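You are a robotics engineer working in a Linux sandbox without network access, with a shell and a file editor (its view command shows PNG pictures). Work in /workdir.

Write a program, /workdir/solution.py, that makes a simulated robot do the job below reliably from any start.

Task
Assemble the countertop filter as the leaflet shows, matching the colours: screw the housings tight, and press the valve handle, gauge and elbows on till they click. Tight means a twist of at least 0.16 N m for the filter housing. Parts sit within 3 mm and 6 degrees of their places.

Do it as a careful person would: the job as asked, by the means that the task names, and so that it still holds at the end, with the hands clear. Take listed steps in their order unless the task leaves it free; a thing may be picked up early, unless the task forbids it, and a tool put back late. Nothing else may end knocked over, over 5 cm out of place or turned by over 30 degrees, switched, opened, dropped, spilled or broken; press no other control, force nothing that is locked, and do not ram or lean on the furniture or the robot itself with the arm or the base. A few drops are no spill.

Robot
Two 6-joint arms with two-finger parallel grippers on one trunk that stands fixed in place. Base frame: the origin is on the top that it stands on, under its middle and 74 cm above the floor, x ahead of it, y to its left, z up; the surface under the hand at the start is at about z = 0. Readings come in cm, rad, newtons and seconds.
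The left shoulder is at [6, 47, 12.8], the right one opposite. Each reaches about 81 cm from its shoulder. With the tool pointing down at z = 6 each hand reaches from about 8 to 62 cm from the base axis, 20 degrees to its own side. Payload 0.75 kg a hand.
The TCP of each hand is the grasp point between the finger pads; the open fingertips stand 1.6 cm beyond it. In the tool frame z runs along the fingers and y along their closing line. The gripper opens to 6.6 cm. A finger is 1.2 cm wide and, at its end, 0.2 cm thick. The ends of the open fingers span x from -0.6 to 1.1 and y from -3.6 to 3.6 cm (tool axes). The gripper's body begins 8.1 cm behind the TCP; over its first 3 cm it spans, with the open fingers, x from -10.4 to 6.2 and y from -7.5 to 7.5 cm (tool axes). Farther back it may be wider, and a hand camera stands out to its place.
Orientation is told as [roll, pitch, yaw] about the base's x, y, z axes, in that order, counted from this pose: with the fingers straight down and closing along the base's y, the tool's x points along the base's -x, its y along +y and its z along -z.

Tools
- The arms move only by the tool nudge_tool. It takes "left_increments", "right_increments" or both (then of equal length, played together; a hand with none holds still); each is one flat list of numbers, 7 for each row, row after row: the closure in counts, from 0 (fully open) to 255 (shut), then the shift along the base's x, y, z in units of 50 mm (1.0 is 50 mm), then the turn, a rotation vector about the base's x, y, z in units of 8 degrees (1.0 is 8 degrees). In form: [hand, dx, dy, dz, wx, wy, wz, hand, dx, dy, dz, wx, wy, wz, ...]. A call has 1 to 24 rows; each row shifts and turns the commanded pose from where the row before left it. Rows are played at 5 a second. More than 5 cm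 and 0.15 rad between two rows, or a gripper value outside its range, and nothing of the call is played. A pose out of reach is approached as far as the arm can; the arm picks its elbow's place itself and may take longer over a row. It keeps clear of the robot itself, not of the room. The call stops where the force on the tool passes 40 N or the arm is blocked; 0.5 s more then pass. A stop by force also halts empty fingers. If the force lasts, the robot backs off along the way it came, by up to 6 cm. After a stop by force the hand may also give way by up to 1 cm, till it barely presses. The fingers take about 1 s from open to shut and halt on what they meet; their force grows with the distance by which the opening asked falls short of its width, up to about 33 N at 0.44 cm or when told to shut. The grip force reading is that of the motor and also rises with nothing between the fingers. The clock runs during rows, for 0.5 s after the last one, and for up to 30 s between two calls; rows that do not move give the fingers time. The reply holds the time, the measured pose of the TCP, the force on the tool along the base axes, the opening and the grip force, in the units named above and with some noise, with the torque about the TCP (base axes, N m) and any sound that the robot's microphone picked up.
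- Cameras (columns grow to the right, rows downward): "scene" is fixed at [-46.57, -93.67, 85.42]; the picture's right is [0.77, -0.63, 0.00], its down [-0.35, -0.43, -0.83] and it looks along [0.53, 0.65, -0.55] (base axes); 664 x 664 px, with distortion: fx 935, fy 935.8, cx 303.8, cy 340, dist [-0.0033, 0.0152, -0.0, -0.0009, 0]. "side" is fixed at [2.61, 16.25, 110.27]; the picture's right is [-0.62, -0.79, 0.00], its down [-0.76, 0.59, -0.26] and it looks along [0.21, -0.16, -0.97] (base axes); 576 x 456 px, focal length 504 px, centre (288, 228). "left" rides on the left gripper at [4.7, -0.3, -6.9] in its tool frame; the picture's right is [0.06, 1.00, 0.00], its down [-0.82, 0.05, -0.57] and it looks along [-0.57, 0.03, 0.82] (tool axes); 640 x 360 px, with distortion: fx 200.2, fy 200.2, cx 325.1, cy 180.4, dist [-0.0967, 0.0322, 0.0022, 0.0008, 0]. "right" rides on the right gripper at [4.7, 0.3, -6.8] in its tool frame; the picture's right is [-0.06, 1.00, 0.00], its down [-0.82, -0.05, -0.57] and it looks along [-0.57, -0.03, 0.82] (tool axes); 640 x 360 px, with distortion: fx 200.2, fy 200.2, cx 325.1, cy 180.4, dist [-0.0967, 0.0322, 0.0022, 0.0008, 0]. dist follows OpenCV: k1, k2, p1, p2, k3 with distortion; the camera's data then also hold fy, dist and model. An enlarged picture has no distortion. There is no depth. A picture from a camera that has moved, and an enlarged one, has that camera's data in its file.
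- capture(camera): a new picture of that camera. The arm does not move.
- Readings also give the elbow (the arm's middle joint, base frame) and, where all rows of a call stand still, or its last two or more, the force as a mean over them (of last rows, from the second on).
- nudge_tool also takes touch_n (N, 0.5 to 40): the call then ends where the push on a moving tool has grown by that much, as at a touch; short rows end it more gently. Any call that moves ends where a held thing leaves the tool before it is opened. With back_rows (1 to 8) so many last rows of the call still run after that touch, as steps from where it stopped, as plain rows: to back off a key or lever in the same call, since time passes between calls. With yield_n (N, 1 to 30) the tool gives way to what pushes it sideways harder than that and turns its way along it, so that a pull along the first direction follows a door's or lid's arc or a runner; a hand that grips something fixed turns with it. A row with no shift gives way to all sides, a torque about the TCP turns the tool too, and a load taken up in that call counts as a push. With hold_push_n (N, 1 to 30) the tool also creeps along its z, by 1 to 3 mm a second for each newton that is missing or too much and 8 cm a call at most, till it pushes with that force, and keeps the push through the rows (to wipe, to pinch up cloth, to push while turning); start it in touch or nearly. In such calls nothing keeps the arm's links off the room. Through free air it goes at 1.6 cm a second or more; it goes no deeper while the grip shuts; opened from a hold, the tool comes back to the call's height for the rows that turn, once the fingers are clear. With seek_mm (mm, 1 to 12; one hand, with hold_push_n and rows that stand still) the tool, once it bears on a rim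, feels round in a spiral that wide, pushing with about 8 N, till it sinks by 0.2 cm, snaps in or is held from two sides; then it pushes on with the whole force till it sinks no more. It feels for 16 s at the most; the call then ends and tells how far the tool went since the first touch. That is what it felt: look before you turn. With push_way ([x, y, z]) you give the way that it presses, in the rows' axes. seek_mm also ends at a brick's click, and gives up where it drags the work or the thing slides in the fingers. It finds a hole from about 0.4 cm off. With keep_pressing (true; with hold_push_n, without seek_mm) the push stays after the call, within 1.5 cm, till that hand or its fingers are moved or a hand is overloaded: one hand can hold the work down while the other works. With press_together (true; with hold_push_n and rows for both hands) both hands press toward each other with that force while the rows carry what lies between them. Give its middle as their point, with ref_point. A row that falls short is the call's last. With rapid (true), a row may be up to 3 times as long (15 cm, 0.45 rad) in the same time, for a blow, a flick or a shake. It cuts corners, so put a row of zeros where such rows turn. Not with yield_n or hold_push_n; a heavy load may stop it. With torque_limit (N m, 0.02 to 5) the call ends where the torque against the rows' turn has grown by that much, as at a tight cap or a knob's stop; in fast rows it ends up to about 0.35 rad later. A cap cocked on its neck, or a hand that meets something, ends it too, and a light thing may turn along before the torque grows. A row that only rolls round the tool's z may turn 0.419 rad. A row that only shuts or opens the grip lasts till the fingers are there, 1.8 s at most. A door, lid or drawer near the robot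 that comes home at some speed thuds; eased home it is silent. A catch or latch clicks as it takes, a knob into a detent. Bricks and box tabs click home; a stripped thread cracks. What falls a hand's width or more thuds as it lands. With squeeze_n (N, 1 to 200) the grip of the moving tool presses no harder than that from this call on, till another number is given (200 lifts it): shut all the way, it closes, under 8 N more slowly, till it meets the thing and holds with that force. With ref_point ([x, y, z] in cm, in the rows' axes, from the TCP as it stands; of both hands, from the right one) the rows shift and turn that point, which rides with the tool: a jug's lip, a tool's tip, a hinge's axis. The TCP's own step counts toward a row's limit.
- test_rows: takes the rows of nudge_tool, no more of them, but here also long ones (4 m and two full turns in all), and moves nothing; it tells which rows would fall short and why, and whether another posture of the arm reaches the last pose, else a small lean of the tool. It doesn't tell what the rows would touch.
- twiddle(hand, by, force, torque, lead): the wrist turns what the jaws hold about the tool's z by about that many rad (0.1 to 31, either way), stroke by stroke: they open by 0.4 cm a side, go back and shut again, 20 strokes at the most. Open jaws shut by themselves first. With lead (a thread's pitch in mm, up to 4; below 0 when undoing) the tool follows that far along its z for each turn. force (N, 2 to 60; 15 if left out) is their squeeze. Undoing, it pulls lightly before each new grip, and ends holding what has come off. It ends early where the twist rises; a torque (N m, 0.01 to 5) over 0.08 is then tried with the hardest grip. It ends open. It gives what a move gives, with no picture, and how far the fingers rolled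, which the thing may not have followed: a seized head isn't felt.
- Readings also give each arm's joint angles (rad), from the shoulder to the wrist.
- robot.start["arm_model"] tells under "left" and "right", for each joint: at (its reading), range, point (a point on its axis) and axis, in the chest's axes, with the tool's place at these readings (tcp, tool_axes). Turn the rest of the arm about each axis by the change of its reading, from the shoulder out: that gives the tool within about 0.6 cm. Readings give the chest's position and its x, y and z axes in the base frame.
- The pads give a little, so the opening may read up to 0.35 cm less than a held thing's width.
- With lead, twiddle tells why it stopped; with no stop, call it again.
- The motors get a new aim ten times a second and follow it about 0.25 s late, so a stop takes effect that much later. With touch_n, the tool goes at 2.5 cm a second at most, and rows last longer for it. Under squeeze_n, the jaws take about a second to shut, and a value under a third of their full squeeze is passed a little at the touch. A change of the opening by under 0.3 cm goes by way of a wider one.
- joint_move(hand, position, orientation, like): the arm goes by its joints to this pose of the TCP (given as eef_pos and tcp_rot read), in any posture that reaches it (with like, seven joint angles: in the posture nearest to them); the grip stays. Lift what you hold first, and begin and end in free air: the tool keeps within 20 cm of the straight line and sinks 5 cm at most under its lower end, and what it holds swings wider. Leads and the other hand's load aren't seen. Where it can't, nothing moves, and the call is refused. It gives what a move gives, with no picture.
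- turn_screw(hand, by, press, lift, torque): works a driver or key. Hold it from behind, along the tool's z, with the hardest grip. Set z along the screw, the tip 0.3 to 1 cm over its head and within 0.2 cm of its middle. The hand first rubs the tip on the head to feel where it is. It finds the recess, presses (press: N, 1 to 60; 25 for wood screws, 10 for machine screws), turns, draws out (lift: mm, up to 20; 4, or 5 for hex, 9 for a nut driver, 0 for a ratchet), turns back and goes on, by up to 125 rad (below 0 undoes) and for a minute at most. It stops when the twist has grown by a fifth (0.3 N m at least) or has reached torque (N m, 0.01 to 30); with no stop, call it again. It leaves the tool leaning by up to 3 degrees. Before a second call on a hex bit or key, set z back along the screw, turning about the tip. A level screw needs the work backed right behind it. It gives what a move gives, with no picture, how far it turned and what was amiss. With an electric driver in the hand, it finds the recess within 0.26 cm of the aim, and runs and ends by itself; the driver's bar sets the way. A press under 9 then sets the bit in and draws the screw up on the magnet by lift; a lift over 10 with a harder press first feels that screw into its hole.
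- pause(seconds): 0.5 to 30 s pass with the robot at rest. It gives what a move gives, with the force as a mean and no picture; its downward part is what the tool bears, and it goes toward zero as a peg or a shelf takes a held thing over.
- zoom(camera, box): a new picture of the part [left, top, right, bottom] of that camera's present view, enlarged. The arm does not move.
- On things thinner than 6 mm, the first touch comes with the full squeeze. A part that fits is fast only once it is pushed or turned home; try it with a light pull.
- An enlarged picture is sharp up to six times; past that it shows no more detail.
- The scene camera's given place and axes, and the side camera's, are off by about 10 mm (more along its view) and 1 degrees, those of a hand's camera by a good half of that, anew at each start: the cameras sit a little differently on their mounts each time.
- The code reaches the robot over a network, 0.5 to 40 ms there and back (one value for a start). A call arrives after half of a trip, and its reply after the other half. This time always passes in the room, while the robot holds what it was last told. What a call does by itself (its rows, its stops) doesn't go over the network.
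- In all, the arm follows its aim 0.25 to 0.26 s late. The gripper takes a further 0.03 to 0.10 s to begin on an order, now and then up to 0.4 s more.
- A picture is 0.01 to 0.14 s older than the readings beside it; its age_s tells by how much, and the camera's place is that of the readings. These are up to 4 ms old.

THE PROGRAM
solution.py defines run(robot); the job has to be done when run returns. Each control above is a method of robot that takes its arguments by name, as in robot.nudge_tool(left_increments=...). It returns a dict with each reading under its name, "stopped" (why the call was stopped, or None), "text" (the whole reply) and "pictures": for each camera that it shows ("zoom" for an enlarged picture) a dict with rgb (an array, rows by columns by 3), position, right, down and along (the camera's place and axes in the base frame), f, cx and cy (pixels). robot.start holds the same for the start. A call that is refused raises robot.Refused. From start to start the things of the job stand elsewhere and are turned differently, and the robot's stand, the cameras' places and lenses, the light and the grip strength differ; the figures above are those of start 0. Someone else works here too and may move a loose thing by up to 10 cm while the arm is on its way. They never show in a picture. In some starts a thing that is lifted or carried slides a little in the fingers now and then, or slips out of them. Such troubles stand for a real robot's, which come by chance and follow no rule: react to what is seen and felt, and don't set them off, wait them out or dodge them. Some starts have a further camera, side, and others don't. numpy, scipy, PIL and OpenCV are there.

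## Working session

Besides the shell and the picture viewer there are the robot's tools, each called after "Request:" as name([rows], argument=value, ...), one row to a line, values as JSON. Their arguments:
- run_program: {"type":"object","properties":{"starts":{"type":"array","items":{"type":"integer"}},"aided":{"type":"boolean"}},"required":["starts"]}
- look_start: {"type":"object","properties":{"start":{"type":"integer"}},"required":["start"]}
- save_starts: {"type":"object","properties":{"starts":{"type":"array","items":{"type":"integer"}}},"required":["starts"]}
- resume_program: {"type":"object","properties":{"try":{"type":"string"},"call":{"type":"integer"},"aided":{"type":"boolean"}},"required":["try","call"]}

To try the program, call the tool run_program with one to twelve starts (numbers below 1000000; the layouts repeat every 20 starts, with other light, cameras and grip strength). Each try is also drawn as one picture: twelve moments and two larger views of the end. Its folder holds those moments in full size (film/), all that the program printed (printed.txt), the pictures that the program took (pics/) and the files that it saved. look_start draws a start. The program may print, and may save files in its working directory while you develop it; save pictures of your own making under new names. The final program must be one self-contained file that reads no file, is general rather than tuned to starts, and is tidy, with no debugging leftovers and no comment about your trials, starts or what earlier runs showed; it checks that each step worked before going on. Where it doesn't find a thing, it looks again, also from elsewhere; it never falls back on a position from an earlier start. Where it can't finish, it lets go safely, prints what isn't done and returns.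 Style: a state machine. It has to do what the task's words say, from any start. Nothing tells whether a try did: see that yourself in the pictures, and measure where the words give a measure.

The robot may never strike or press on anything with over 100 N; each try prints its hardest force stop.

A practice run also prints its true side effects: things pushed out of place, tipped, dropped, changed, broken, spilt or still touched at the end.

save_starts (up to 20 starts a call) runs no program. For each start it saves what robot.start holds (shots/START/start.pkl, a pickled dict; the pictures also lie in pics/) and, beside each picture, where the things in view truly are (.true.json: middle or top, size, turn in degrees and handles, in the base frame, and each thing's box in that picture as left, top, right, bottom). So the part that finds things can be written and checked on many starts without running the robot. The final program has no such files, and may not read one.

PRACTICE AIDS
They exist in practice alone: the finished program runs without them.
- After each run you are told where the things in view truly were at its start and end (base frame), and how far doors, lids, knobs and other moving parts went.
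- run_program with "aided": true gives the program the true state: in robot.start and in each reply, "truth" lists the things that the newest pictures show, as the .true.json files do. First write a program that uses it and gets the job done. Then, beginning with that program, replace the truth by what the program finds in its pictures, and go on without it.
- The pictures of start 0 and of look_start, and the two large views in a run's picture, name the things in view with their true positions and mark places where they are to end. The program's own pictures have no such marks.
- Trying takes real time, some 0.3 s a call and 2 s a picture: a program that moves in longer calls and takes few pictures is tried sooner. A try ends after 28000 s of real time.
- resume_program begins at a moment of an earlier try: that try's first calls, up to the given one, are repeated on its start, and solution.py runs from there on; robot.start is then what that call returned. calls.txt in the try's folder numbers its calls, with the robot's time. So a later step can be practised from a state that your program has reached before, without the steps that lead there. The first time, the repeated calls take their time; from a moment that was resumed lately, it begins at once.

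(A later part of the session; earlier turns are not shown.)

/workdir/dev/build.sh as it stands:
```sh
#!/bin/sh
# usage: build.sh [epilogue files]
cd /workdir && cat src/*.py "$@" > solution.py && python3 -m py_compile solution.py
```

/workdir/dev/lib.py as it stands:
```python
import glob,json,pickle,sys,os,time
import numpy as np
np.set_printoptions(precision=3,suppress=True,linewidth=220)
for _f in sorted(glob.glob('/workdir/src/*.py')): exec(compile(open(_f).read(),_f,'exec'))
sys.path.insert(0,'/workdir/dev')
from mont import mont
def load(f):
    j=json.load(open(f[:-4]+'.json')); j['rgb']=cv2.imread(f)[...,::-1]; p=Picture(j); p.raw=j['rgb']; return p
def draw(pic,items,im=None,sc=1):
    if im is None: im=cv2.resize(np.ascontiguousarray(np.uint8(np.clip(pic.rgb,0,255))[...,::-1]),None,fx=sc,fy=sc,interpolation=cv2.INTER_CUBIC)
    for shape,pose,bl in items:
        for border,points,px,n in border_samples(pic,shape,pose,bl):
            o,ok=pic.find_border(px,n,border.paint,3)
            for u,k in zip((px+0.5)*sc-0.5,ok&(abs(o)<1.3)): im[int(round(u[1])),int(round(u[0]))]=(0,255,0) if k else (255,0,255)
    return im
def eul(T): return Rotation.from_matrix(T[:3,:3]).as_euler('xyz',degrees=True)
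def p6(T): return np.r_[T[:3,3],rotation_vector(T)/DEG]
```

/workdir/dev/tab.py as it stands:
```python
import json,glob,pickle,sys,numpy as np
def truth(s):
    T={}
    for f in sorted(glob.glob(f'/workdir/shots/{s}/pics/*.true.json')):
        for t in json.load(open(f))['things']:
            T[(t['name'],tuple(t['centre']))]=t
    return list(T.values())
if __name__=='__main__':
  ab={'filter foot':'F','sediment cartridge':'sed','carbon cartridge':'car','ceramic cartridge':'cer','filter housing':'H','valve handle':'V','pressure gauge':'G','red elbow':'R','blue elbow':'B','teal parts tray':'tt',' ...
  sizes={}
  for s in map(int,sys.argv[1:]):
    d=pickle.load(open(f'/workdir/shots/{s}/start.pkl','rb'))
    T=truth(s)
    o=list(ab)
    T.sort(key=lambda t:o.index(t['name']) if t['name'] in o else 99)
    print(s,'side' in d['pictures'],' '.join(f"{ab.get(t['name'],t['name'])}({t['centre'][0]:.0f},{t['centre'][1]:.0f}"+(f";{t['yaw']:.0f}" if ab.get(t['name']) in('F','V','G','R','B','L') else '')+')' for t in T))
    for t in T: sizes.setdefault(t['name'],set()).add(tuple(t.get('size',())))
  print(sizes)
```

```bash
cd /workdir; cat src/80_*
```

```text
# ---------------------------------------------------------------------------
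# Choosing arms and grips
# ---------------------------------------------------------------------------

LEANS = np.r_[0, np.outer([5, 10, 17, 24, 31, 38, 45, 52, 65, 78, 90, 102, 115, 128, 135, 142, 155, 168], [1, -1]).ravel(), 180] * DEG
YAW_STEP = 15 * DEG
RELAY_EFFORT, LYING_EFFORT = 3.5, 14.0


@dataclass(frozen=True, eq=False)
class Hold:
    """An arm's grip on a part, with the tool's pose in the part's frame."""
    arm: Arm
    pinch: Pinch
    tool: np.ndarray

    @property
    def lean(self):
        return np.pi - tilt_of(self.tool)

    @property
    def aslant(self):
        """Whether it serves only to bring the part to another spot on the table."""
        return self.lean > 36 * DEG


@dataclass
class Stop:
    """A part's pose with a hold on it, and how awkward that is.

    In a tight place the hand comes `askew` to the hold, and the part turns into it as the fingers shut.
    """
    effort: float
    hold: Hold
    pose: np.ndarray
    askew: np.ndarray = field(default_factory=lambda: np.eye(4))

    @property
    def tool(self):
        return self.hold.tool @ self.askew


@dataclass
class Leg:
    """One carry of a part, to its seat or to a spot from which it is taken anew."""
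    effort: float
    start: Stop = None
    end: Stop = None
    to_seat: bool = False

    @property
    def hold(self):
        return self.start.hold


def easiest(options):
    return min(options, key=lambda option: option.effort, default=Leg(np.inf))


def list_holds(arms, kind, spares=()):
    holds = []
    for pinch in (*kind.pinches, *spares):
        for attitude in (*attitudes(kind, YAW_STEP), turn(X * np.pi / 2), turn(-X * np.pi / 2)):
            if abs(attitude[2, 1]) < 0.01 if pinch.line is None else abs(attitude[:3, 1] @ pinch.line) > 0.999:
                tools = [shift(pinch.point) @ attitude @ tool_pose((0, 0, 0), 0, lean) for lean in LEANS]
                holds += [Hold(arm, pinch, tool) for arm in arms for tool in tools]
    return holds


def hangs_well(tool):
    """Whether a tool points down more than sideways, and closes about level."""
    return abs(tool[2, 1]) < 0.36 and tool[2, 2] < -0.55


def effort_of(hold, pose, rise, obstacles):
    """How awkward it is to bring the hand down by `rise` to its hold on a part; infinite where it can't be done."""
    arm, tool = hold.arm, pose @ hold.tool
    raised = shift(Z * rise) @ tool
    if not (hangs_well(tool) and all(arm.reaches(each, 0.8, 1.6 * JOINT_MARGINS) for each in (raised, tool))):
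        return np.inf
    hand = hand_points(hold.pinch.opening)
    points = apply(tool, hand)
    gap = min(obstacles.clearance(points), points[hand[:, 2] < -2, 2].min() - obstacles.floor)
    if gap < 0.35:
        return np.inf
    spin, lean = abs(arm.joints_for(tool)[5]), np.pi - tilt_of(tool)
    return (hold.pinch.effort + (lean / (20 * DEG)) ** 2 + 10 * abs(tool[2, 1]) + max(2 - gap, 0) ** 2
            + 0.15 * max(4 - arm.linkage.stretch(raised), 0) ** 2 + 0.05 * spin + 3 * max(spin - 2.6, 0))


def blindness(room, part, hold, seat):
    """An effort for how little of the foot the hand's camera sees as the part nears its seat."""
    arm, pose = hold.arm, shift(Z * 2.5) @ seat
    view = View(arm, arm.lens, arm.joints_for(pose @ hold.tool), hold.pinch.width)
    blockers = view.blockers(room.screens(part) + [(solid, pose) for solid in part.kind.screens])
    samples = border_samples(arm.lens, FOOT, inverse(view.camera) @ room.foot, blockers)
    return (220 / (1 + sum(border.weight * len(points) for border, points, _, _ in samples))) ** 2


def pick_risk(part, hold, pose):
    """An effort for a camera that is too low to judge a grip, and for an arm or a closing line that has failed before."""
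    tool = pose @ hold.tool
    snags = sum(abs(tool[:3, 1] @ line) > 0.9 for line in part.snags)
    return 25 * max(-tool[2, 0] - 0.5, 0) + 8 * snags + 2 * part.misses.count(hold.arm) ** 2


def stops_at(kind, pose, rise, holds, obstacles, surcharge=None):
    """For each hold that will do at a pose, its easiest stop among the turns that leave the part the same."""
    def stop(hold, like):
        effort = effort_of(hold, like, rise, obstacles[hold.arm])
        return Stop(effort + surcharge(hold, like) if surcharge and effort < np.inf else effort, hold, like)

    likes = [pose @ turn(Z * yaw) for yaw in np.arange(0, 2 * np.pi - 1e-6, kind.period or YAW_STEP)]
    if kind.reversible and not stands(pose):
        likes += [like @ turn_about(kind.hull.middle, X * np.pi) for like in likes]
    stops = [easiest(stop(hold, like) for like in likes) for hold in holds]
    return {each.hold: each for each in sorted(stops, key=lambda each: each.effort) if each.effort < np.inf}


def tight_picks(part, holds, obstacles):
    """Stops at a part in a tight place, as little askew as will do."""
    picks = {}
    for angles in sorted(box((-20, -10, 0, 10, 20), [0], (-30, -15, 0, 15, 30)) * DEG, key=norm):
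        askew = turn_about(PAD, angles)
        skewed = {replace(hold, tool=hold.tool @ askew): hold for hold in holds if hold not in picks}
        for hold, stop in stops_at(part.kind, part.pose, 3.0, skewed, obstacles, partial(pick_risk, part)).items():
            picks[skewed[hold]] = Stop(stop.effort + 20 * norm(angles), skewed[hold], stop.pose, askew)
        if len(picks) > 5:
            break
    return dict(sorted(picks.items(), key=lambda item: item[1].effort))


def join(starts, ends, to_seat):
    return easiest(Leg(stop.effort + ends[hold].effort, stop, ends[hold], to_seat) for hold, stop in starts.items() if hold in ends)


def handiest_spots(room, part, arms, count=5):
    """Free spots in easy reach of some arms, with room about them and away from the table's edge."""
    obstacles = room.obstacles(arms[0], part)

    def drawback(spot):
        spans = np.array([norm((spot - arm.linkage.shoulder)[:2]) for arm in arms])
        return (np.square(np.maximum(abs(spans - 38) - 8, 0)).sum() / 50 + 0.01 * norm(spot - part.pose[:3, 3])
                + 0.1 * (8 - gaps[tuple(spot)]) ** 2 + 0.05 * max(22 - 5 * len(set(arms)) - spot[0], 0) ** 2)

    gaps = {tuple(spot): obstacles.clearance(spot[None] + 2 * Z, 8.0) for spot in room.spots}
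    chosen = []
    for spot in sorted(room.spots, key=drawback):
        if gaps[tuple(spot)] > 4.2 and len(chosen) < count and all(norm(spot - other) > 3.5 for other in chosen):
            chosen.append(spot)
    return chosen


def plan_seating(room, job, part, picks, holds):
    """The first leg of the easiest way to the seat, straight or by way of one spot."""
    kind, seat = job.kind, room.foot @ job.seat(job.kind.home)
    on_table = {arm: room.obstacles(arm, part) for arm in room.arms}
    seats = stops_at(kind, seat, kind.gates[0].height - kind.home + 1.5, [hold for hold in holds if not hold.aslant],
                     {arm: room.obstacles(arm, part, seat) for arm in room.arms}, partial(blindness, room, part))
    best = join(picks, seats, True)
    for giver, taker in itertools.product(room.arms, repeat=2):
        first, second = ([hold for hold in stops if hold.arm is arm][:12] for stops, arm in ((picks, giver), (seats, taker)))
        for spot in handiest_spots(room, part, (giver, taker)) if first and second else ():
            for attitude in attitudes(kind, 2 * YAW_STEP):
                if best.effort > picks[first[0]].effort + seats[second[0]].effort + RELAY_EFFORT + 0.5:
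                    pose = kind.resting(attitude, spot)
                    leg = join(picks, stops_at(kind, pose, 3.0, first, on_table), False)
                    rest = join(stops_at(kind, pose, 3.0, second, on_table), seats, True)
                    best = easiest([best, replace(leg, effort=leg.effort + rest.effort + RELAY_EFFORT)])
    return best


def plan_righting(room, part, picks, holds):
    """A leg that stands the part up on a spot, or else lays it on its side where it can be stood up."""
    kind, best = part.kind, Leg(np.inf)
    on_table = {arm: room.obstacles(arm, part) for arm in room.arms}
    for arm in room.arms:
        first = [hold for hold in picks if hold.arm is arm]
        halfway = [hold for hold in holds if hold.arm is arm and abs(hold.lean - 45 * DEG) < DEG]
        sides = [turn(tumble) @ roll for tumble in kind.tumbles if norm(tumble) == np.pi / 2
                 for roll in (attitudes(kind, YAW_STEP) if kind is GAUGE else [np.eye(4)])]
        for spot, side in itertools.product(handiest_spots(room, part, [arm]), [np.eye(4), *sides]):
            fitting = [hold for hold in first if not kind.period or hangs_well(side @ hold.tool)]
            for yaw in np.arange(0, 2 * np.pi, 2 * YAW_STEP) if fitting else ():
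                pose = kind.resting(turn(Z * yaw) @ side, spot)
                leg = join(picks, stops_at(kind, pose, 3.0, fitting, on_table), False)
                leg.effort += LYING_EFFORT * (not stands(side))
                if leg.effort < best.effort and not stands(side):
                    leg.effort += easiest(stops_at(kind, pose, 3.0, halfway, on_table, partial(pick_risk, Part(kind))).values()).effort
                best = easiest([best, leg])
    return best


def plan_shifting(room, part, picks):
    """A leg that lays the part on a spot just as it lies or hangs, where the fingers get at it more easily."""
    best = Leg(np.inf)
    for arm in room.arms:
        first, obstacles = [hold for hold in picks if hold.arm is arm][:6], {arm: room.obstacles(arm, part)}
        for spot, yaw in itertools.product(handiest_spots(room, part, [arm]), np.arange(0, 2 * np.pi, 3 * YAW_STEP)):
            pose = part.kind.resting(turn(Z * yaw) @ part.pose, spot)
            best = easiest([best, join(picks, stops_at(part.kind, pose, 3.0, first, obstacles), False)])
    return best


def plan_leg(room, job, part):
    """The next leg for a resting part."""
    holds = list_holds(room.arms, job.kind)
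    obstacles = {arm: room.obstacles(arm, part, part.pose) for arm in room.arms}
    picks = stops_at(job.kind, part.pose, 3.0, holds, obstacles, partial(pick_risk, part))
    leg = plan_seating(room, job, part, picks, holds) if stands(part.pose) else plan_righting(room, part, picks, holds)
    if leg.effort == np.inf or len(part.snags) > 1:
        holds = list_holds(room.arms, job.kind, job.kind.spares)
        leg = easiest([leg, plan_shifting(room, part, tight_picks(part, holds, obstacles))])
    return leg


def replan_leg(room, job, part, hold, regrip):
    """A leg for a part that is in a hold already. At the worst it is laid on a spot just as it hangs."""
    picks, holds = {hold: Stop(0.0, hold, part.pose)}, list_holds(room.arms, job.kind)
    leg = plan_seating(room, job, part, picks, holds if regrip else [*holds, hold])
    if leg.effort == np.inf:
        leg = plan_righting(room, part, picks, holds)
    return leg if leg.effort < np.inf else plan_shifting(room, part, picks)


@dataclass
class Stroke:
    """A hold on a housing, the yaw at which the hand takes it, and how far the hand can turn it from there."""
    effort: float
    hold: Hold
    start: float
    length: float


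def plan_stroke(room, part, near):
    """The longest stroke, with little lean and, where it matters little, by the arm that is `near`."""
    strokes, yaws = [], np.arange(0, 4 * np.pi, YAW_STEP)
    for hold in list_holds(room.arms, HOUSING):
        if hold.lean > 25 * DEG:
            continue
        obstacles = room.obstacles(hold.arm, part, part.pose)
        free = [effort_of(hold, upright(part.pose[:3, 3], yaw), 1.5, obstacles) < 5 for yaw in yaws]
        for is_free, run in itertools.groupby(zip(free, yaws), key=lambda pair: pair[0]):
            run = [yaw for _, yaw in run]
            length = run[-1] - run[0]
            if is_free and len(run) > 2:
                strokes.append(Stroke(THREAD_TURN / length + hold.lean / (3 * DEG) + (hold.arm is not near), hold, run[-1], length))
    if not strokes:
        raise Setback("no hand can turn the housing")
    return easiest(strokes)
```

```bash
cd /workdir; sed -n 1,270p src/90_*
```

```text
# ---------------------------------------------------------------------------
# The state machine
# ---------------------------------------------------------------------------

STATIONS = [(26, 15, 28, -15), (41, 10, 28, 0), (41, 45, 28, 0), (41, 76, 28, 0), (26, 62, 28, -15)]
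MOST_SETBACKS, MOST_ATTEMPTS = 13, 40
SCREW_PUSH = 4


class State(Enum):
    SURVEY = auto()
    CALIBRATE = auto()
    TAKE_STOCK = auto()
    CHOOSE = auto()
    SEARCH = auto()
    PLAN = auto()
    APPROACH = auto()
    GRASP = auto()
    LIFT = auto()
    SET_DOWN = auto()
    AIM = auto()
    ENTER = auto()
    INSERT = auto()
    PRESS = auto()
    RELEASE = auto()
    STRADDLE = auto()
    SCREW = auto()
    REVISIT = auto()
    CHECK = auto()
    RECOVER = auto()
    REROUTE = auto()
    FINISH = auto()
    END = auto()


class Assembly:
    """Each state is the method of its name, and returns the next state. A setback leads to RECOVER."""

    def __init__(self, robot):
        self.troubles = (Setback, robot.Refused)
        self.room = Room([Arm(robot, side) for side in ("left", "right")], list_jobs())
        self.arm, self.job, self.part = self.room.arms[0], self.room.jobs[0], self.room.parts[0]
        self.leg = self.stroke = None
        self.held = None  # the part's pose in the tool's frame
        self.foot = None  # the foot's pose as the working hand saw it last
        self.illusion = np.zeros(3)  # how far the held part seems to be from where it is
        self.views, self.surveyed = [], False

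    def run(self):
        state = State.SURVEY
        while state is not State.END:
            try:
                state = getattr(self, state.name.lower())()
            except self.troubles as setback:
                print(f"{self.job.name}, {state.name.lower()}: {setback}")
                self.job.setbacks += 1
                state = State.RECOVER if self.job.setbacks < MOST_SETBACKS + 3 else State.FINISH

    # Moves that the states share

    def use(self, arm):
        if arm is not self.arm:
            self.go(parking(self.arm))
        self.arm = arm

    def reachable(self, tool, pivot=PAD):
        tool = self.arm.eased(tool, pivot, 0.3)
        if tool is None:
            raise Blocked("the place is out of reach")
        return tool

    def go(self, tool, lowest=4.0):
        self.arm.set_opening(FULL_WIDTH)
        travel(self.arm, self.reachable(tool), self.room.obstacles(self.arm), lowest=lowest)

    def steer_hand(self, tool):
        self.arm.steer(self.reachable(tool), PAD)

    def close_in(self, goal, play):
        """Steer by sight to a pose that hangs on the part's, unless the hand meets something, and return the miss.

        After a setback, the last plain sight of the part has to do where the fingers hide too much of it.
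        """
        first = self.part.pose
        for trust in (1, 0.55, 0.4, 0.4):
            self.steer_hand(goal())
            known, fit = self.part.pose, self.see_part(0.6)
            plain = fit.share > 0.65 * self.job.kind.clear_share and angle_of(fit.pose @ inverse(known)) < 20 * DEG
            if not plain and not self.job.setbacks:
                raise Setback("the part isn't where it was")
            pushed = plain and norm(apply(fit.pose - first, self.leg.hold.pinch.point)[:2]) > 0.9
            self.part.pose = blend(known, fit.pose, 1 if pushed else plain * trust)
            miss = norm((apply(goal(), PAD) - apply(self.arm.pose, PAD)) * [1, 1, 0.6])
            if miss < play or pushed or self.arm.force[2] > 16:
                break
        return miss

    def tool_for(self, pose):
        """The tool's pose that brings the held part to a pose."""
        if angle_of(self.held @ self.leg.hold.tool) > 12 * DEG:
            raise Setback("the part has turned in the fingers")
        return self.reachable(pose @ inverse(self.held), self.held[:3, 3])

    def carry(self, pose):
        load = apply(self.held, self.job.kind.shape.points[::3])
        travel(self.arm, self.tool_for(pose), self.room.obstacles(self.arm, self.part), load)

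    def steer_part(self, pose, push=0.0):
        self.arm.steer(self.tool_for(pose), self.held[:3, 3], push)

    def line_up(self, gate, first_gap):
        """Steer the held part by sight till it hangs just over a gate of its seat."""
        for gap in (first_gap, 0.5, 0.4, 0.35, 0.3, 0.3, 0.3):
            self.steer_part(self.seat(gate.height + gap))
            offset = self.sight()
            skew = bool(self.job.kind.period) * abs(yaw_of(inverse(self.seat(0)) @ self.part.pose))
            if norm(offset[:2]) + 0.1 * (offset[2] - gate.height - 0.5) < gate.play and skew < 2 * DEG:
                break
        if norm(offset[:2]) > gate.play + 0.25 or skew > 4 * DEG:
            raise Setback("the part doesn't line up with its seat")

    def let_go(self):
        self.arm.grip(FULL_WIDTH if self.leg is None else max(self.leg.hold.pinch.opening, self.arm.width))
        self.held = None
        lift(self.arm, self.job.kind.top(self.part.pose) + 4.5)

    # Poses that the states share

    def on_part(self):
        """The tool's pose for the grip. The fingertips keep off the surface, and farther after each snag."""
        kind, pose, tool = self.job.kind, self.part.pose, self.part.pose @ self.leg.start.tool
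        floor = min(kind.bottom(pose) + 0.35 + 0.5 * len(self.part.snags), kind.top(pose) - 0.4)
        return shift(Z * max(floor - apply(tool, finger_shape(0).points)[:, 2].min(), 0)) @ tool

    def over_part(self, gap):
        """The tool's pose with the fingertips a gap above the part."""
        tool = self.part.pose @ self.leg.start.tool
        return shift(Z * (self.job.kind.top(self.part.pose) + gap + 0.4 - apply(tool, PAD)[2])) @ tool

    def seat(self, height):
        """The part's pose over its seat, in the turn that the leg ends with."""
        spin = yaw_of(inverse(self.foot) @ self.leg.end.pose)
        return self.foot @ self.job.seat(height) @ turn(Z * (spin - wrap(spin, self.job.kind.period or YAW_STEP)))

    def on_housing(self, turned=0.0, rise=0.0):
        """The tool's pose on the housing, so far along its stroke."""
        height = self.offset()[2] + rise - THREAD_LENGTH * turned / THREAD_TURN
        return self.foot @ self.job.seat(height) @ turn(Z * (self.stroke.start - turned - yaw_of(self.foot))) @ self.stroke.hold.tool

    def offset(self):
        """Where the part's underside is, counted from the plate at its seat."""
        return (inverse(self.foot @ self.job.seat(0)) @ self.part.pose)[:3, 3]

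    # Looks and feels that the states share

    def surroundings(self):
        return self.room.screens(self.part) + [(solid, self.foot) for solid in FOOT.solids]

    def see_part(self, reach, turned=False):
        """A fit of the part that rests under the hand."""
        things = self.room.screens(self.part) + self.room.frame()
        return locate(self.arm.look(), self.job.kind, self.part.pose, things, reach, turned)

    def see_held(self, view):
        """Learn how the part lies in the hand, and tell whether that showed. Held aslant, its outline is misleading."""
        kind = self.job.kind
        if not self.grips():
            raise Setback("the part isn't between the fingers")
        fit = track_held(view, kind, self.arm.pose @ self.held, self.surroundings())
        shows = fit.share > 0.5 * kind.clear_share and not self.leg.hold.aslant
        if shows:
            self.held = inverse(self.arm.pose) @ fit.pose
        self.part.pose = self.arm.pose @ self.held
        return shows

    def see_foot(self, view):
        things = self.room.screens(self.part) + [(solid, self.part.pose) for solid in self.job.kind.screens]
        fit = track_foot(view, self.foot, things, (0.012, 0.012, 0.03, 0.6, 0.6, 0.4))
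        if fit.share < 0.4 or fit.shown < 40:
            raise Setback("the foot isn't where it was")
        self.foot = fit.pose
        self.room.put_foot(fit.pose)

    def sight(self):
        """Look at the held part and the foot, and return the part's offset."""
        view = self.arm.look()
        if not self.see_held(view):
            raise Setback("the part doesn't show in the hand")
        self.see_foot(view)
        self.foot = shift(self.illusion) @ self.foot
        return self.offset()

    def see_seated(self):
        """The pose of the part that the hand has let go of, counted from where it should sit."""
        job, kind, view = self.job, self.job.kind, self.arm.look()
        self.see_foot(view)
        guesses = [self.seat(height) for height in np.linspace(kind.home, kind.gates[-1].height, 4)]
        guesses += [guesses[0] @ turn(Z * yaw * DEG) for yaw in (-12, -6, 6, 12) if kind.period]
        slack = (0.02, 0.02, 0.1, 0.1, 0.1, 0.4)
        fit = best_of(view.fit(kind.shape, guess, self.surroundings(), reach=0.2, slack=slack) for guess in guesses)
        if fit.share < 0.6 * kind.clear_share:
            job.seated = job.fast or job.turned > 0
            raise Setback("the part doesn't show on its seat")
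        self.part.pose = fit.pose
        return inverse(self.seat(kind.home)) @ fit.pose

    def grips(self):
        return self.arm.closure == 255 and -0.5 < self.arm.width - self.leg.hold.pinch.width < 0.16

    def clicked(self):
        self.room.listen(self.arm)
        return self.job.fast

    # The states

    def survey(self):
        """Look the table over, from other stations after each setback."""
        room, self.views = self.room, []
        for arm in room.arms:
            if arm.adrift:
                self.views.append(arm.look())
                arm.reset(shift(Z * 3) @ arm.pose)
                travel(arm, parking(arm), room.obstacles(arm), lowest=18)
        for arm in room.arms:
            self.use(arm)
            for radius, heading, height, lean in STATIONS + np.sin(self.job.setbacks * np.arange(2, 6)) * [3, 8, 2, 4]:
                with suppress(Blocked):
                    self.go(arm.station(radius, heading * DEG, height, lean * DEG), lowest=18)
                    self.views.append(arm.look())
        return State.CALIBRATE if room.leaflet is None else State.TAKE_STOCK

    def calibrate(self):
        """Learn how the cameras sit from the fingers, and the arms' errors and the colour casts from the foot."""
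        room, views = self.room, self.views
        for arm in room.arms:
            arm.mount = find_mount(arm, [view for view in views if view.arm is arm])
        guess = find_foot(views, room.foot, room.screens())
        sightings = [(view, track_foot(view, guess, room.screens())) for view in views]
        sightings = [(view, fit) for view, fit in sightings if fit.share > 0.55 and fit.shown > 80]
        if len({view.arm for view, _ in sightings}) < len(room.arms):
            raise Setback("the foot doesn't show to both hands")
        room.foot = learn_errors(room.arms, sightings)
        for arm in room.arms:
            cast = find_cast([(view, fit) for view, fit in sightings if view.arm is arm])
            arm.cast = arm.cast + cast
            for view in (view for view in views if view.arm is arm):
                view.picture.remove_cast(cast)
        room.leaflet = find_leaflet(views)
        return State.TAKE_STOCK

    def take_stock(self):
        """Find the foot, the loose parts and free spots in the survey's views."""
        room, views = self.room, self.views
        foot = find_foot(views, room.foot, room.screens())
        if norm(apply(foot - room.foot, PLATE.points)[:, :2]).max() > 1:
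            room.put_foot(foot)
        for part in room.parts:
            part.lost = True
        places = table_points(0.3) + Z * 0.2
        for kind in PLAINEST_FIRST:
            parts = [part for part in room.parts if part.kind is kind and not (part is self.part and self.job.seated)]
            fits = parts and find_parts(views, kind, [UPRIGHT], places, room.screens() + room.frame(), len(parts))
            for part, fit in zip(parts, [fit for fit in fits if fit.share > 0.35]):
                part.pose, part.lost = fit.pose, fit.share < 0.58 or (kind is self.job.kind and self.job.attempts > 0)
        room.spots = find_spots(views, room.screens() + room.frame())
        self.foot, self.surveyed = room.foot, True
        return State.CHOOSE
```

```bash
cd /workdir; sed -n 271,530p src/90_*
```

```text
    def choose(self):
        """The leaflet's next step; within a step the far seats go first, while nothing stands in front of them."""
        def order(job):
            place = (self.room.foot @ job.seat(0))[:3, 3]
            return job.step, not job.attempts, -min(norm(place - arm.linkage.shoulder) for arm in self.room.arms)

        self.room.listen(self.arm)
        if not self.job.seated or self.job.done:
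            self.room.reopen_loosened()
        jobs = [job for job in self.room.jobs if not job.done]
        if not jobs or any(job.setbacks >= MOST_SETBACKS or job.attempts >= MOST_ATTEMPTS for job in jobs):
            return State.FINISH
        if not self.surveyed:
            return State.SURVEY
        self.job = min(jobs, key=order)
        self.job.attempts += 1
        if self.job.seated:
            return State.REVISIT
        for self.part in self.room.parts:
            if self.part.lost and (self.part.kind is self.job.kind or not self.part.sought):
                return State.SEARCH
        return State.PLAN

    def search(self):
        """Look for the lost part from one lookout after another. With each setback it must show plainer to end the round."""
        room, part, kind = self.room, self.part, self.part.kind
        part.sought, best = True, Fit(part.pose)
        for count, (arm, pose) in enumerate(lookouts(room, part.pose[:3, 3], np.sin(2 * self.job.setbacks))):
            self.use(arm)
            with suppress(Blocked):
                self.go(pose, lowest=15)
                fit = spot_part(arm, kind, resting_places(room), room.screens() + room.frame())
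                best = max(best, fit, key=lambda each: each.share)
            if best.share > kind.clear_share * (max(1 - 0.04 * count, 0.85) + 0.02 * self.job.setbacks):
                break
        if best.share < 0.65 * kind.clear_share:
            self.job.setbacks += 3
            raise Setback("the part doesn't show anywhere")
        part.pose, part.lost = best.pose, False
        return State.CHOOSE

    def plan(self):
        parts = [part for part in self.room.parts if part.kind is self.job.kind and not part.lost]
        leg, self.part = min(((plan_leg(self.room, self.job, part), part) for part in parts), key=lambda pair: pair[0].effort)
        if leg.effort == np.inf:
            raise Setback("no hand can bring the part to its seat")
        self.leg = replace(leg, end=leg.start) if self.job.seated else leg
        return State.APPROACH

    def approach(self):
        """Bring the hand over the part, and plan anew if it lies otherwise than it seemed from afar."""
        self.use(self.leg.hold.arm)
        self.part.pose = planned = self.leg.start.pose
        self.go(self.over_part(3.5))
        fit = self.see_part(2.4, turned=not self.job.seated)
        if fit.share < self.job.kind.clear_share * (0.5 if not stands(planned) else 0.65 if self.job.setbacks else 1):
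            raise Setback("the part isn't where it was")
        self.part.pose = fit.pose
        if angle_of(fit.pose @ inverse(planned)) > 9 * DEG or norm((fit.pose - planned)[:2, 3]) > 1.5:
            return State.CHOOSE
        return State.GRASP

    def grasp(self):
        arm, pinch = self.arm, self.leg.hold.pinch
        arm.set_opening(pinch.opening)
        self.close_in(partial(self.over_part, 0.7), 0.35)
        try:
            if self.close_in(self.on_part, 0.15) > 0.3:
                raise Setback("the fingers don't get round the part")
            self.held, self.illusion = self.leg.start.askew @ inverse(arm.pose) @ self.part.pose, np.zeros(3)
            self.held = shift(-Y * apply(self.held, pinch.point)[1]) @ self.held
            arm.grip(0)
            if not self.grips():
                raise Setback("the fingers didn't close on the part")
        except Setback:
            self.part.snags.append(arm.pose[:3, 1])
            raise
        return State.INSERT if self.job.seated and self.job.kind.snaps else State.LIFT

    def lift(self):
        self.job.seated = False
        lift(self.arm, self.arm.pose[2, 3] + 3.5)
        self.see_held(self.arm.look())
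        self.part.misses, self.part.snags = [], []
        return State.AIM if self.leg.to_seat else State.SET_DOWN

    def set_down(self):
        """Put the part on a free spot. Where there is doubt whether it stands as meant, it is looked for afresh."""
        kind, goal = self.job.kind, self.leg.end.pose
        self.carry(shift(Z * 3) @ goal)
        self.see_held(self.arm.look())
        self.steer_part(shift(Z) @ goal)
        self.steer_part(shift(-0.25 * Z) @ goal, push=2)
        self.part.pose = kind.resting(goal, apply(self.arm.pose @ self.held, kind.hull.middle) * [1, 1, 0])
        self.part.lost = stands(goal) and (self.job.setbacks > 0 or self.leg.hold.aslant)
        self.let_go()
        return State.CHOOSE

    def aim(self):
        """Bring the part over its seat, and down to each gate in turn till it is lined up."""
        kind = self.job.kind
        self.foot = self.room.foot
        self.carry(self.seat(kind.gates[0].height + 3))
        self.sight()
        for gate in kind.gates:
            self.line_up(gate, 1.3)
        return State.ENTER if kind.snaps else State.INSERT

    def enter(self):
        """Let the part just onto its stub.

        Where it lands on the stub's rim, that shows how far off its seen distance is, and which way it drifts.
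        Later tries also aim a little nearer or farther.
        """
        gate, allowance = self.job.kind.gates[-1], np.zeros(3)
        for push, doubt in ((1, 0), (1.5, 0.1), (2, -0.2), (2, 0.1), (2.5, 0)):
            self.steer_part(shift(allowance) @ self.seat(gate.height - 0.5), push)
            offset = self.sight()
            if offset[2] < gate.height - 0.2 and norm(offset[:2]) < 0.3:
                return State.INSERT
            if self.arm.force[2] > 6:
                ray = (self.part.pose - self.arm.camera)[:3, 3]
                self.illusion += ray / ray[2] * np.clip(offset[2] - gate.height + 0.1, 0, 0.3) + doubt * unit(ray * [1, 1, 0])
            allowance -= 0.6 * self.foot[:3, :2] @ offset[:2]
            self.line_up(gate, 0.5)
        raise Setback("the part doesn't go onto its stub")

    def insert(self):
        kind = self.job.kind
        rest = kind.home + THREAD_LENGTH * (kind is HOUSING)
        for push in (1, 3, 5):
            self.steer_part(self.seat(rest - 0.1), push)
            offset = self.sight()
            if offset[2] < rest + 0.4 and norm(offset[:2]) < 0.35 or self.clicked():
                self.job.seated = True
                return State.PRESS if kind.snaps else State.RELEASE
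        raise Setback("the part doesn't go down")

    def press(self):
        """Press harder and harder till the part clicks. A light push stays, or the grip would pry the catch open."""
        for push in (8, 15, 22, 29):
            self.arm.move(shift(-0.2 * Z) @ self.arm.pose, push)
            if self.clicked():
                self.arm.follow([self.arm.joints], 0.7, push=8)
                return State.RELEASE
        raise Setback("the part didn't click")

    def release(self):
        self.let_go()
        return State.CHECK

    def straddle(self):
        self.stroke = plan_stroke(self.room, self.part, self.arm)
        self.use(self.stroke.hold.arm)
        self.go(self.on_housing(rise=5.5))
        for rise in (3.2, 0.5):
            self.see_seated()
            self.steer_hand(self.on_housing(rise=rise))
        return State.SCREW

    def screw(self):
        """One stroke clockwise under a light push, and back with open fingers.

        Near the thread's end it goes in steps that shrink as the twist grows. The twist that counts as tight
        is well above the one asked for, since the reading holds the wrist's own friction too.
        """
        arm, job = self.arm, self.job
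        if job.turned > THREAD_TURN * (1.3 + 0.3 * job.setbacks):
            raise Setback("the housing doesn't get tight")
        self.see_seated()
        self.steer_hand(self.on_housing())
        arm.grip(0)
        if not self.grips():
            raise Setback("the fingers didn't close on the housing")
        grip, way, turned = inverse(self.on_housing()) @ arm.pose, [arm.joints], 0.0
        while turned < self.stroke.length - 0.01:
            step = max(THREAD_TURN - 1.3 - job.turned, np.interp(job.twist, (0.12, 0.34), (0.35, 0.02)))
            step = min(step, self.stroke.length - turned)
            piece = [arm.joints_for(self.on_housing(turned + each) @ grip) for each in np.linspace(0, step, 2 + int(10 * step))[1:]]
            way, turned, job.turned = way + piece, turned + step, job.turned + step
            arm.follow(piece, 2.0, SCREW_PUSH)
            job.twist = arm.twist
            job.fast = job.twist > np.interp(job.turned - THREAD_TURN, (0, 0.3), (0.42, 0.32))
            if job.fast:
                return State.RELEASE
        arm.grip(FULL_WIDTH)
        arm.follow(way[::-1], 2.0)
        return State.SCREW

    def revisit(self):
        """Bring the hand back over the seated part, to another height each time."""
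        self.use(self.leg.hold.arm)
        self.foot = self.room.foot
        self.part.pose, self.part.lost = self.seat(self.job.kind.home), False
        self.go(self.over_part(3.5 + self.job.attempts % 3))
        return State.CHECK

    def check(self):
        """A part that isn't home at a second look either is gripped again."""
        job, kind, miss = self.job, self.job.kind, self.see_seated()
        if kind is HOUSING and not job.fast:
            return State.STRADDLE
        skew = max(tilt_of(miss), bool(kind.period) * abs(yaw_of(miss)))
        if norm(miss[:2, 3]) < 0.3 and miss[2, 3] < 0.4 and skew < 5 * DEG and (self.clicked() or not kind.snaps):
            job.done = True
            self.room.parts.remove(self.part)
            return State.CHOOSE
        job.doubts += 1
        if job.doubts % 2:
            raise Setback("the part isn't home")
        return State.STRADDLE if kind is HOUSING else State.PLAN

    def recover(self):
        """Get the hand into free air, and go on from what is known of the part. Every third time, survey anew."""
        job, part = self.job, self.part
        self.surveyed &= job.setbacks % 3 > 0
        if self.held is not None:
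            part.pose = self.arm.pose @ self.held
            if not self.clicked() and self.grips():
                return State.REROUTE
            job.seated = self.leg.to_seat and norm(self.offset()[:2]) < 1
        else:
            part.misses.append(self.arm)
        self.let_go()
        part.lost = not job.seated
        return State.CHOOSE

    def reroute(self):
        """Plan anew for the part as it now lies in the hand; if that has failed before, it is set down first."""
        arm, job = self.arm, self.job
        job.seated = False
        lift(arm, arm.pose[2, 3] - job.kind.bottom(self.part.pose) + PLATE_TOP + job.kind.gates[0].height + 3)
        self.see_held(arm.look())
        hold = Hold(arm, self.leg.hold.pinch, inverse(self.held))
        leg = replan_leg(self.room, job, self.part, hold, regrip=job.setbacks % 3 != 1 or job.setbacks >= MOST_SETBACKS)
        if leg.effort == np.inf:
            raise Setback("the part can't be set down")
        self.leg = leg
        return State.AIM if leg.to_seat else State.SET_DOWN

    def finish(self):
        """Lower what is still held till it touches, get the hand clear, and tell what isn't done."""
        arm, undone = self.arm, [job.name for job in self.room.jobs if not job.done]
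        with suppress(*self.troubles):
            if self.held is not None:
                arm.move(shift(-Z * self.job.kind.bottom(arm.pose @ self.held)) @ arm.pose, touch_n=12)
        with suppress(*self.troubles):
            if undone:
                self.let_go()
            self.go(parking(arm))
        print("Not done: " + ", ".join(undone) if undone else "The filter is assembled.")
        return State.END


def run(robot):
    Assembly(robot).run()
```

```bash
cd /workdir; dev/build.sh; wc -l solution.py; awk '{ if (length($0) > 120) n++; if (length($0) > 130) m++ } END { print n, m }' solution.py; python3 -m pyflakes solution.py 2>&1 | head; cat dev/st.py; cat dev/t57.py; cat dev/ed.py
```

```text
2202 solution.py
44 8
python3.13: No module named pyflakes
from off import *
import collections,re,__main__
class Refused(Exception): pass
__main__.Refused=Refused
def state(file):
    class U(pickle.Unpickler):
        def persistent_load(s,k): return None if k in('robot','pic') else NAMES[k] if k in NAMES else globals()[k[6:]]
    s=object.__new__(Assembly); s.__dict__.update(U(open(file,'rb')).load()); st=pickle.load(open(os.path.dirname(file)+'/start.pkl','rb'))
    for a in s.room.arms: a.lens=Picture(st['pictures'][a.side])
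    for p in s.room.parts: p.__dict__.setdefault("misses",[])
    return s
def first_state(run): return state(min(glob.glob(f'/workdir/runs/{run}/state*_choose.pkl'),key=lambda f:int(re.search(r'state(\d+)_',f).group(1))))
from st import *
from multiprocessing import Pool
RUNS=[os.path.basename(d) for d in sorted(glob.glob('/workdir/runs/039*'))]
def scene(name,seed):
    rnd=np.random.default_rng(seed); room=first_state(RUNS[seed%len(RUNS)]).room; k=NAMES[name]; job=[j for j in room.jobs if j.kind is k][-1]
    for j in room.jobs[:room.jobs.index(job)]: j.done=True; room.parts.remove([p for p in room.parts if p.kind is j.kind][0])
    part=[p for p in room.parts if p.kind is k][0]; ob=room.obstacles(room.arms[0],part); T=[UPRIGHT,*k.tumbles,*k.tumbles[:1]*2]
    P=np.vstack([k.shape.points]+[s.middle+(s.core-s.middle)/.7 for s in k.shape.solids])
    while True:
        at=turn(Z*rnd.uniform(0,7))@turn(T[rnd.integers(len(T))]); p=np.r_[room.foot[:2,3]+rnd.normal(0,[12,16]),0]
        if not 6<p[0]<55: continue
        on=PLATE.gap(apply(inverse(room.foot),p+Z*2))<-.3; p[2]=3.12*on; pose=k.resting(at,p)
        if ob.clearance(apply(pose,P))>0.03: break
    if rnd.random()<.3 and not on:
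        d=turn(Z*rnd.uniform(0,7))[:3,0]*.15
        for _ in range(50):
            if ob.clearance(apply(pose,P)+d)>0.03: pose=shift(d)@pose
    part.pose,part.lost=shift(-.12*on*Z)@pose,False; return room,job,part,ob.clearance(apply(pose,P)),on
def one(a):
    room,job,part,gap,on=scene(*a); t=time.time(); leg=plan_leg(room,job,part)
    return leg.effort,time.time()-t,f"{a[1]}:{apply(part.pose,part.kind.hull.middle)[:2].round().astype(int)}t{tilt_of(part.pose)/DEG:.0f}{'P' if on else 'g%.1f'%gap}"
if __name__=='__main__':
  for name in [n for n in('ceramic cartridge','filter housing','valve handle','pressure gauge','blue elbow') if len(sys.argv)<3 or n[0] in sys.argv[2]]:
    R=Pool(2).map(one,[(name,s) for s in range(int(sys.argv[1]))],1); bad=[r[2] for r in R if r[0]==np.inf]
    print(name,len(bad),'of',len(R),'t %.1f'%np.mean([r[1] for r in R]),'plate',sum('P' in b for b in bad),'of',sum('P' in r[2] for r in R),*[b for b in bad if 'P' not in b][:12])
def sub(f,a,b,count=1):
    import glob
    f=glob.glob(f'/workdir/src/{f}*')[0] if '/' not in f else f
    s=open(f).read()
    assert s.count(a)>=1,(f,a[:60],'missing')
    assert count!=1 or s.count(a)==1,(f,a[:60],s.count(a))
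    open(f,'w').write(s.replace(a,b))
def span(f,a,b,new):
    import glob
    f=glob.glob(f'/workdir/src/{f}*')[0] if '/' not in f else f
    s=open(f).read(); i=s.index(a); j=s.index(b,i) if b else len(s)
    open(f,'w').write(s[:i]+new+s[j:])
```

Request:
run_program(starts=[210])

```text
start 210: the program ran to its end; ended at 930 s after 507 calls; force stops 0; side effects: none; picture: runs/045_start210/film.png
truly, at the start (base frame, cm): filter foot middle [36.4, -6.4, 2.7], turned -95.0 degrees; sediment cartridge middle [40.4, 24.6, 4.5], turned 92.0 degrees; carbon cartridge middle [39.2, 39.5, 4.1], turned -74.0 degrees; ceramic cartridge middle [23.8, 33.0, 4.5], turned 86.0 degrees; filter housing middle [35.5, -29.2, 5.1], turned 62.0 degrees; filter housing middle [21.1, -16.6, 4.7], turned -52.0 degrees; filter housing middle [36.2, -42.9, 5.1], turned 177.0 degrees; valve handle middle [18.0, -36.8, 0.8], turned 106.0 degrees; pressure gauge middle [35.0, 30.7, 1.8], turned 176.0 degrees; red elbow middle [44.5, 18.6, 2.0], turned 51.0 degrees; blue elbow middle [47.5, 7.7, 1.6], turned 153.0 degrees; teal parts tray middle [33.7, 23.6, 0.7], turned -91.0 degrees; beige parts tray middle [35.6, -36.1, 0.6], turned -94.0 degrees; filter leaflet middle [62.6, -8.7, 13.3], turned -89.0 degrees
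truly, at the end (base frame, cm): filter foot middle [36.4, -6.4, 2.7], turned -95.0 degrees; sediment cartridge middle [40.0, 2.1, 7.1], turned 48.0 degrees; carbon cartridge middle [39.2, -6.6, 7.1], turned -128.0 degrees; ceramic cartridge middle [38.5, -15.4, 7.1], turned -6.0 degrees; filter housing middle [39.2, -6.6, 7.7], turned 72.0 degrees; filter housing middle [39.9, 2.2, 7.7], turned -170.0 degrees; filter housing middle [38.4, -15.4, 7.7], turned -93.0 degrees; valve handle middle [32.6, -1.7, 4.3], turned -94.0 degrees; pressure gauge middle [31.8, -10.4, 4.9], turned -95.0 degrees; red elbow middle [32.7, 6.2, 5.1], turned -95.0 degrees; blue elbow middle [30.7, -18.1, 5.1], turned -96.0 degrees; beige parts tray middle [35.6, -36.1, 0.6], turned -94.0 degrees; teal parts tray middle [33.7, 23.6, 0.7], turned -91.0 degrees; blue checked towel middle [42.7, -69.3, 1.6], its own corners [[29.2, -68.2, 0.1], [33.7, -75.6, 0.5], [56.6, -68.1, 0.3], [46.4, -55.6, 0.1]], 30% lying open; green napkin middle [14.7, -68.6, 1.8], its own corners [[11.7, -67.0, 0.1], [10.7, -79.1, 1.0], [24.3, -68.1, 5.1], [21.7, -60.9, 0.1]], 30% lying open
The filter is assembled.
```

```bash
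cd /workdir/dev; cat off.py; python3 - <<'E'
import json,glob,os
for d in sorted(glob.glob('/workdir/shots/*'),key=lambda d:int(os.path.basename(d)))[:20]:
    T={}
    for f in glob.glob(d+'/**/*.true.json',recursive=True):
        j=json.load(open(f))
        for t in (j if isinstance(j,list) else j.get('things',[])):
            T[t['name']]=t
    print(os.path.basename(d),*[(n[7:10],T[n].get('middle'),T[n].get('turn',T[n].get('turn_deg'))) for n in ('filter foot','filter leaflet') if n in T])
E
```

```text
from lib import *
from tab import truth
NAMES={'sediment cartridge':CARTRIDGES['sediment'],'carbon cartridge':CARTRIDGES['carbon'],'ceramic cartridge':CARTRIDGES['ceramic'],'filter housing':HOUSING,'valve handle':HANDLE,'pressure gauge':GAUGE,'red elbow':ELBOWS['red'],'blue elbow':ELBOWS['blue']}
class Fake:
    def __init__(s,n): s.start=pickle.load(open(f'/workdir/shots/{n%20}/start.pkl','rb'))
def setup(run,count=6):
    n=int(run.split('start')[1]); rb=Fake(n)
    if os.path.exists(f'/workdir/runs/{run}/start.pkl'): rb.start=pickle.load(open(f'/workdir/runs/{run}/start.pkl','rb'))
    arms=[Arm(rb,h) for h in('left','right')]; views=[]
    for a in arms:
        V=[]
        for f in sorted(glob.glob(f'/workdir/runs/{run}/pics/*_{a.side}.png'))[:count]:
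            p=load(f); V.append(View(a,p,a.linkage.joints(p.pose@a.given_mount),6.6))
        a.mount=find_mount(a,V); views+=V
    return n,arms,views
def show(view,items,things=()):
    c=inverse(view.camera); return draw(view.picture,[(s,c@T,view.blockers(things)) for s,T in items])
def prep(run):
    f=f'/tmp/prep_{run}.pkl'; n,arms,views=setup(run); room=Room(arms,list_jobs())
    if os.path.exists(f): room.foot,room.leaflet,arms[0].errors,arms[1].errors,arms[0].cast,arms[1].cast=pickle.load(open(f,'rb'))
    else:
        F=find_foot(views); S=[(v,track_foot(v,F)) for v in views]; S=[s for s in S if s[1].share>0.55 and s[1].shown>80]
        room.foot=calibrate(arms,S); room.leaflet=find_leaflet(views)
        for a in arms: a.cast=find_cast([s for s in S if s[0].arm is a])
        pickle.dump((room.foot,room.leaflet,arms[0].errors,arms[1].errors,arms[0].cast,arms[1].cast),open(f,'wb'))
    for v in views: v.picture.remove_cast(v.arm.cast)
    return n,room,views,room.fixtures()+[(FOOT.borders[0],room.foot)]+[(s,room.foot) for s in FOOT.solids]
def crop(v,shape,pose,things,size=200,r=None,pts=None):
    c=inverse(v.camera); uv=v.picture.project(apply(c@pose,shape.points if pts is None else pts)); m=(uv.min(0)+uv.max(0))/2; h=max(np.ptp(uv,axis=0).max()/2+5,12)
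    im=draw(v.picture,[(shape,c@pose,v.blockers(things))],sc=3); return cv2.resize(cv2.getRectSubPix(im,(int(6*h),int(6*h)),tuple(map(float,3*m))),(size,size),interpolation=cv2.INTER_AREA)
0 ('foo', None, None) ('lea', None, None)
1 ('foo', None, None) ('lea', None, None)
2 ('foo', None, None) ('lea', None, None)
3 ('foo', None, None) ('lea', None, None)
4 ('foo', None, None) ('lea', None, None)
5 ('foo', None, None) ('lea', None, None)
6 ('foo', None, None) ('lea', None, None)
7 ('foo', None, None) ('lea', None, None)
8 ('foo', None, None) ('lea', None, None)
9 ('foo', None, None) ('lea', None, None)
10 ('foo', None, None) ('lea', None, None)
11 ('foo', None, None) ('lea', None, None)
12 ('foo', None, None) ('lea', None, None)
13 ('foo', None, None) ('lea', None, None)
14 ('foo', None, None) ('lea', None, None)
15 ('foo', None, None) ('lea', None, None)
16 ('foo', None, None) ('lea', None, None)
17 ('foo', None, None) ('lea', None, None)
18 ('foo', None, None) ('lea', None, None)
19 ('foo', None, None) ('lea', None, None)
```

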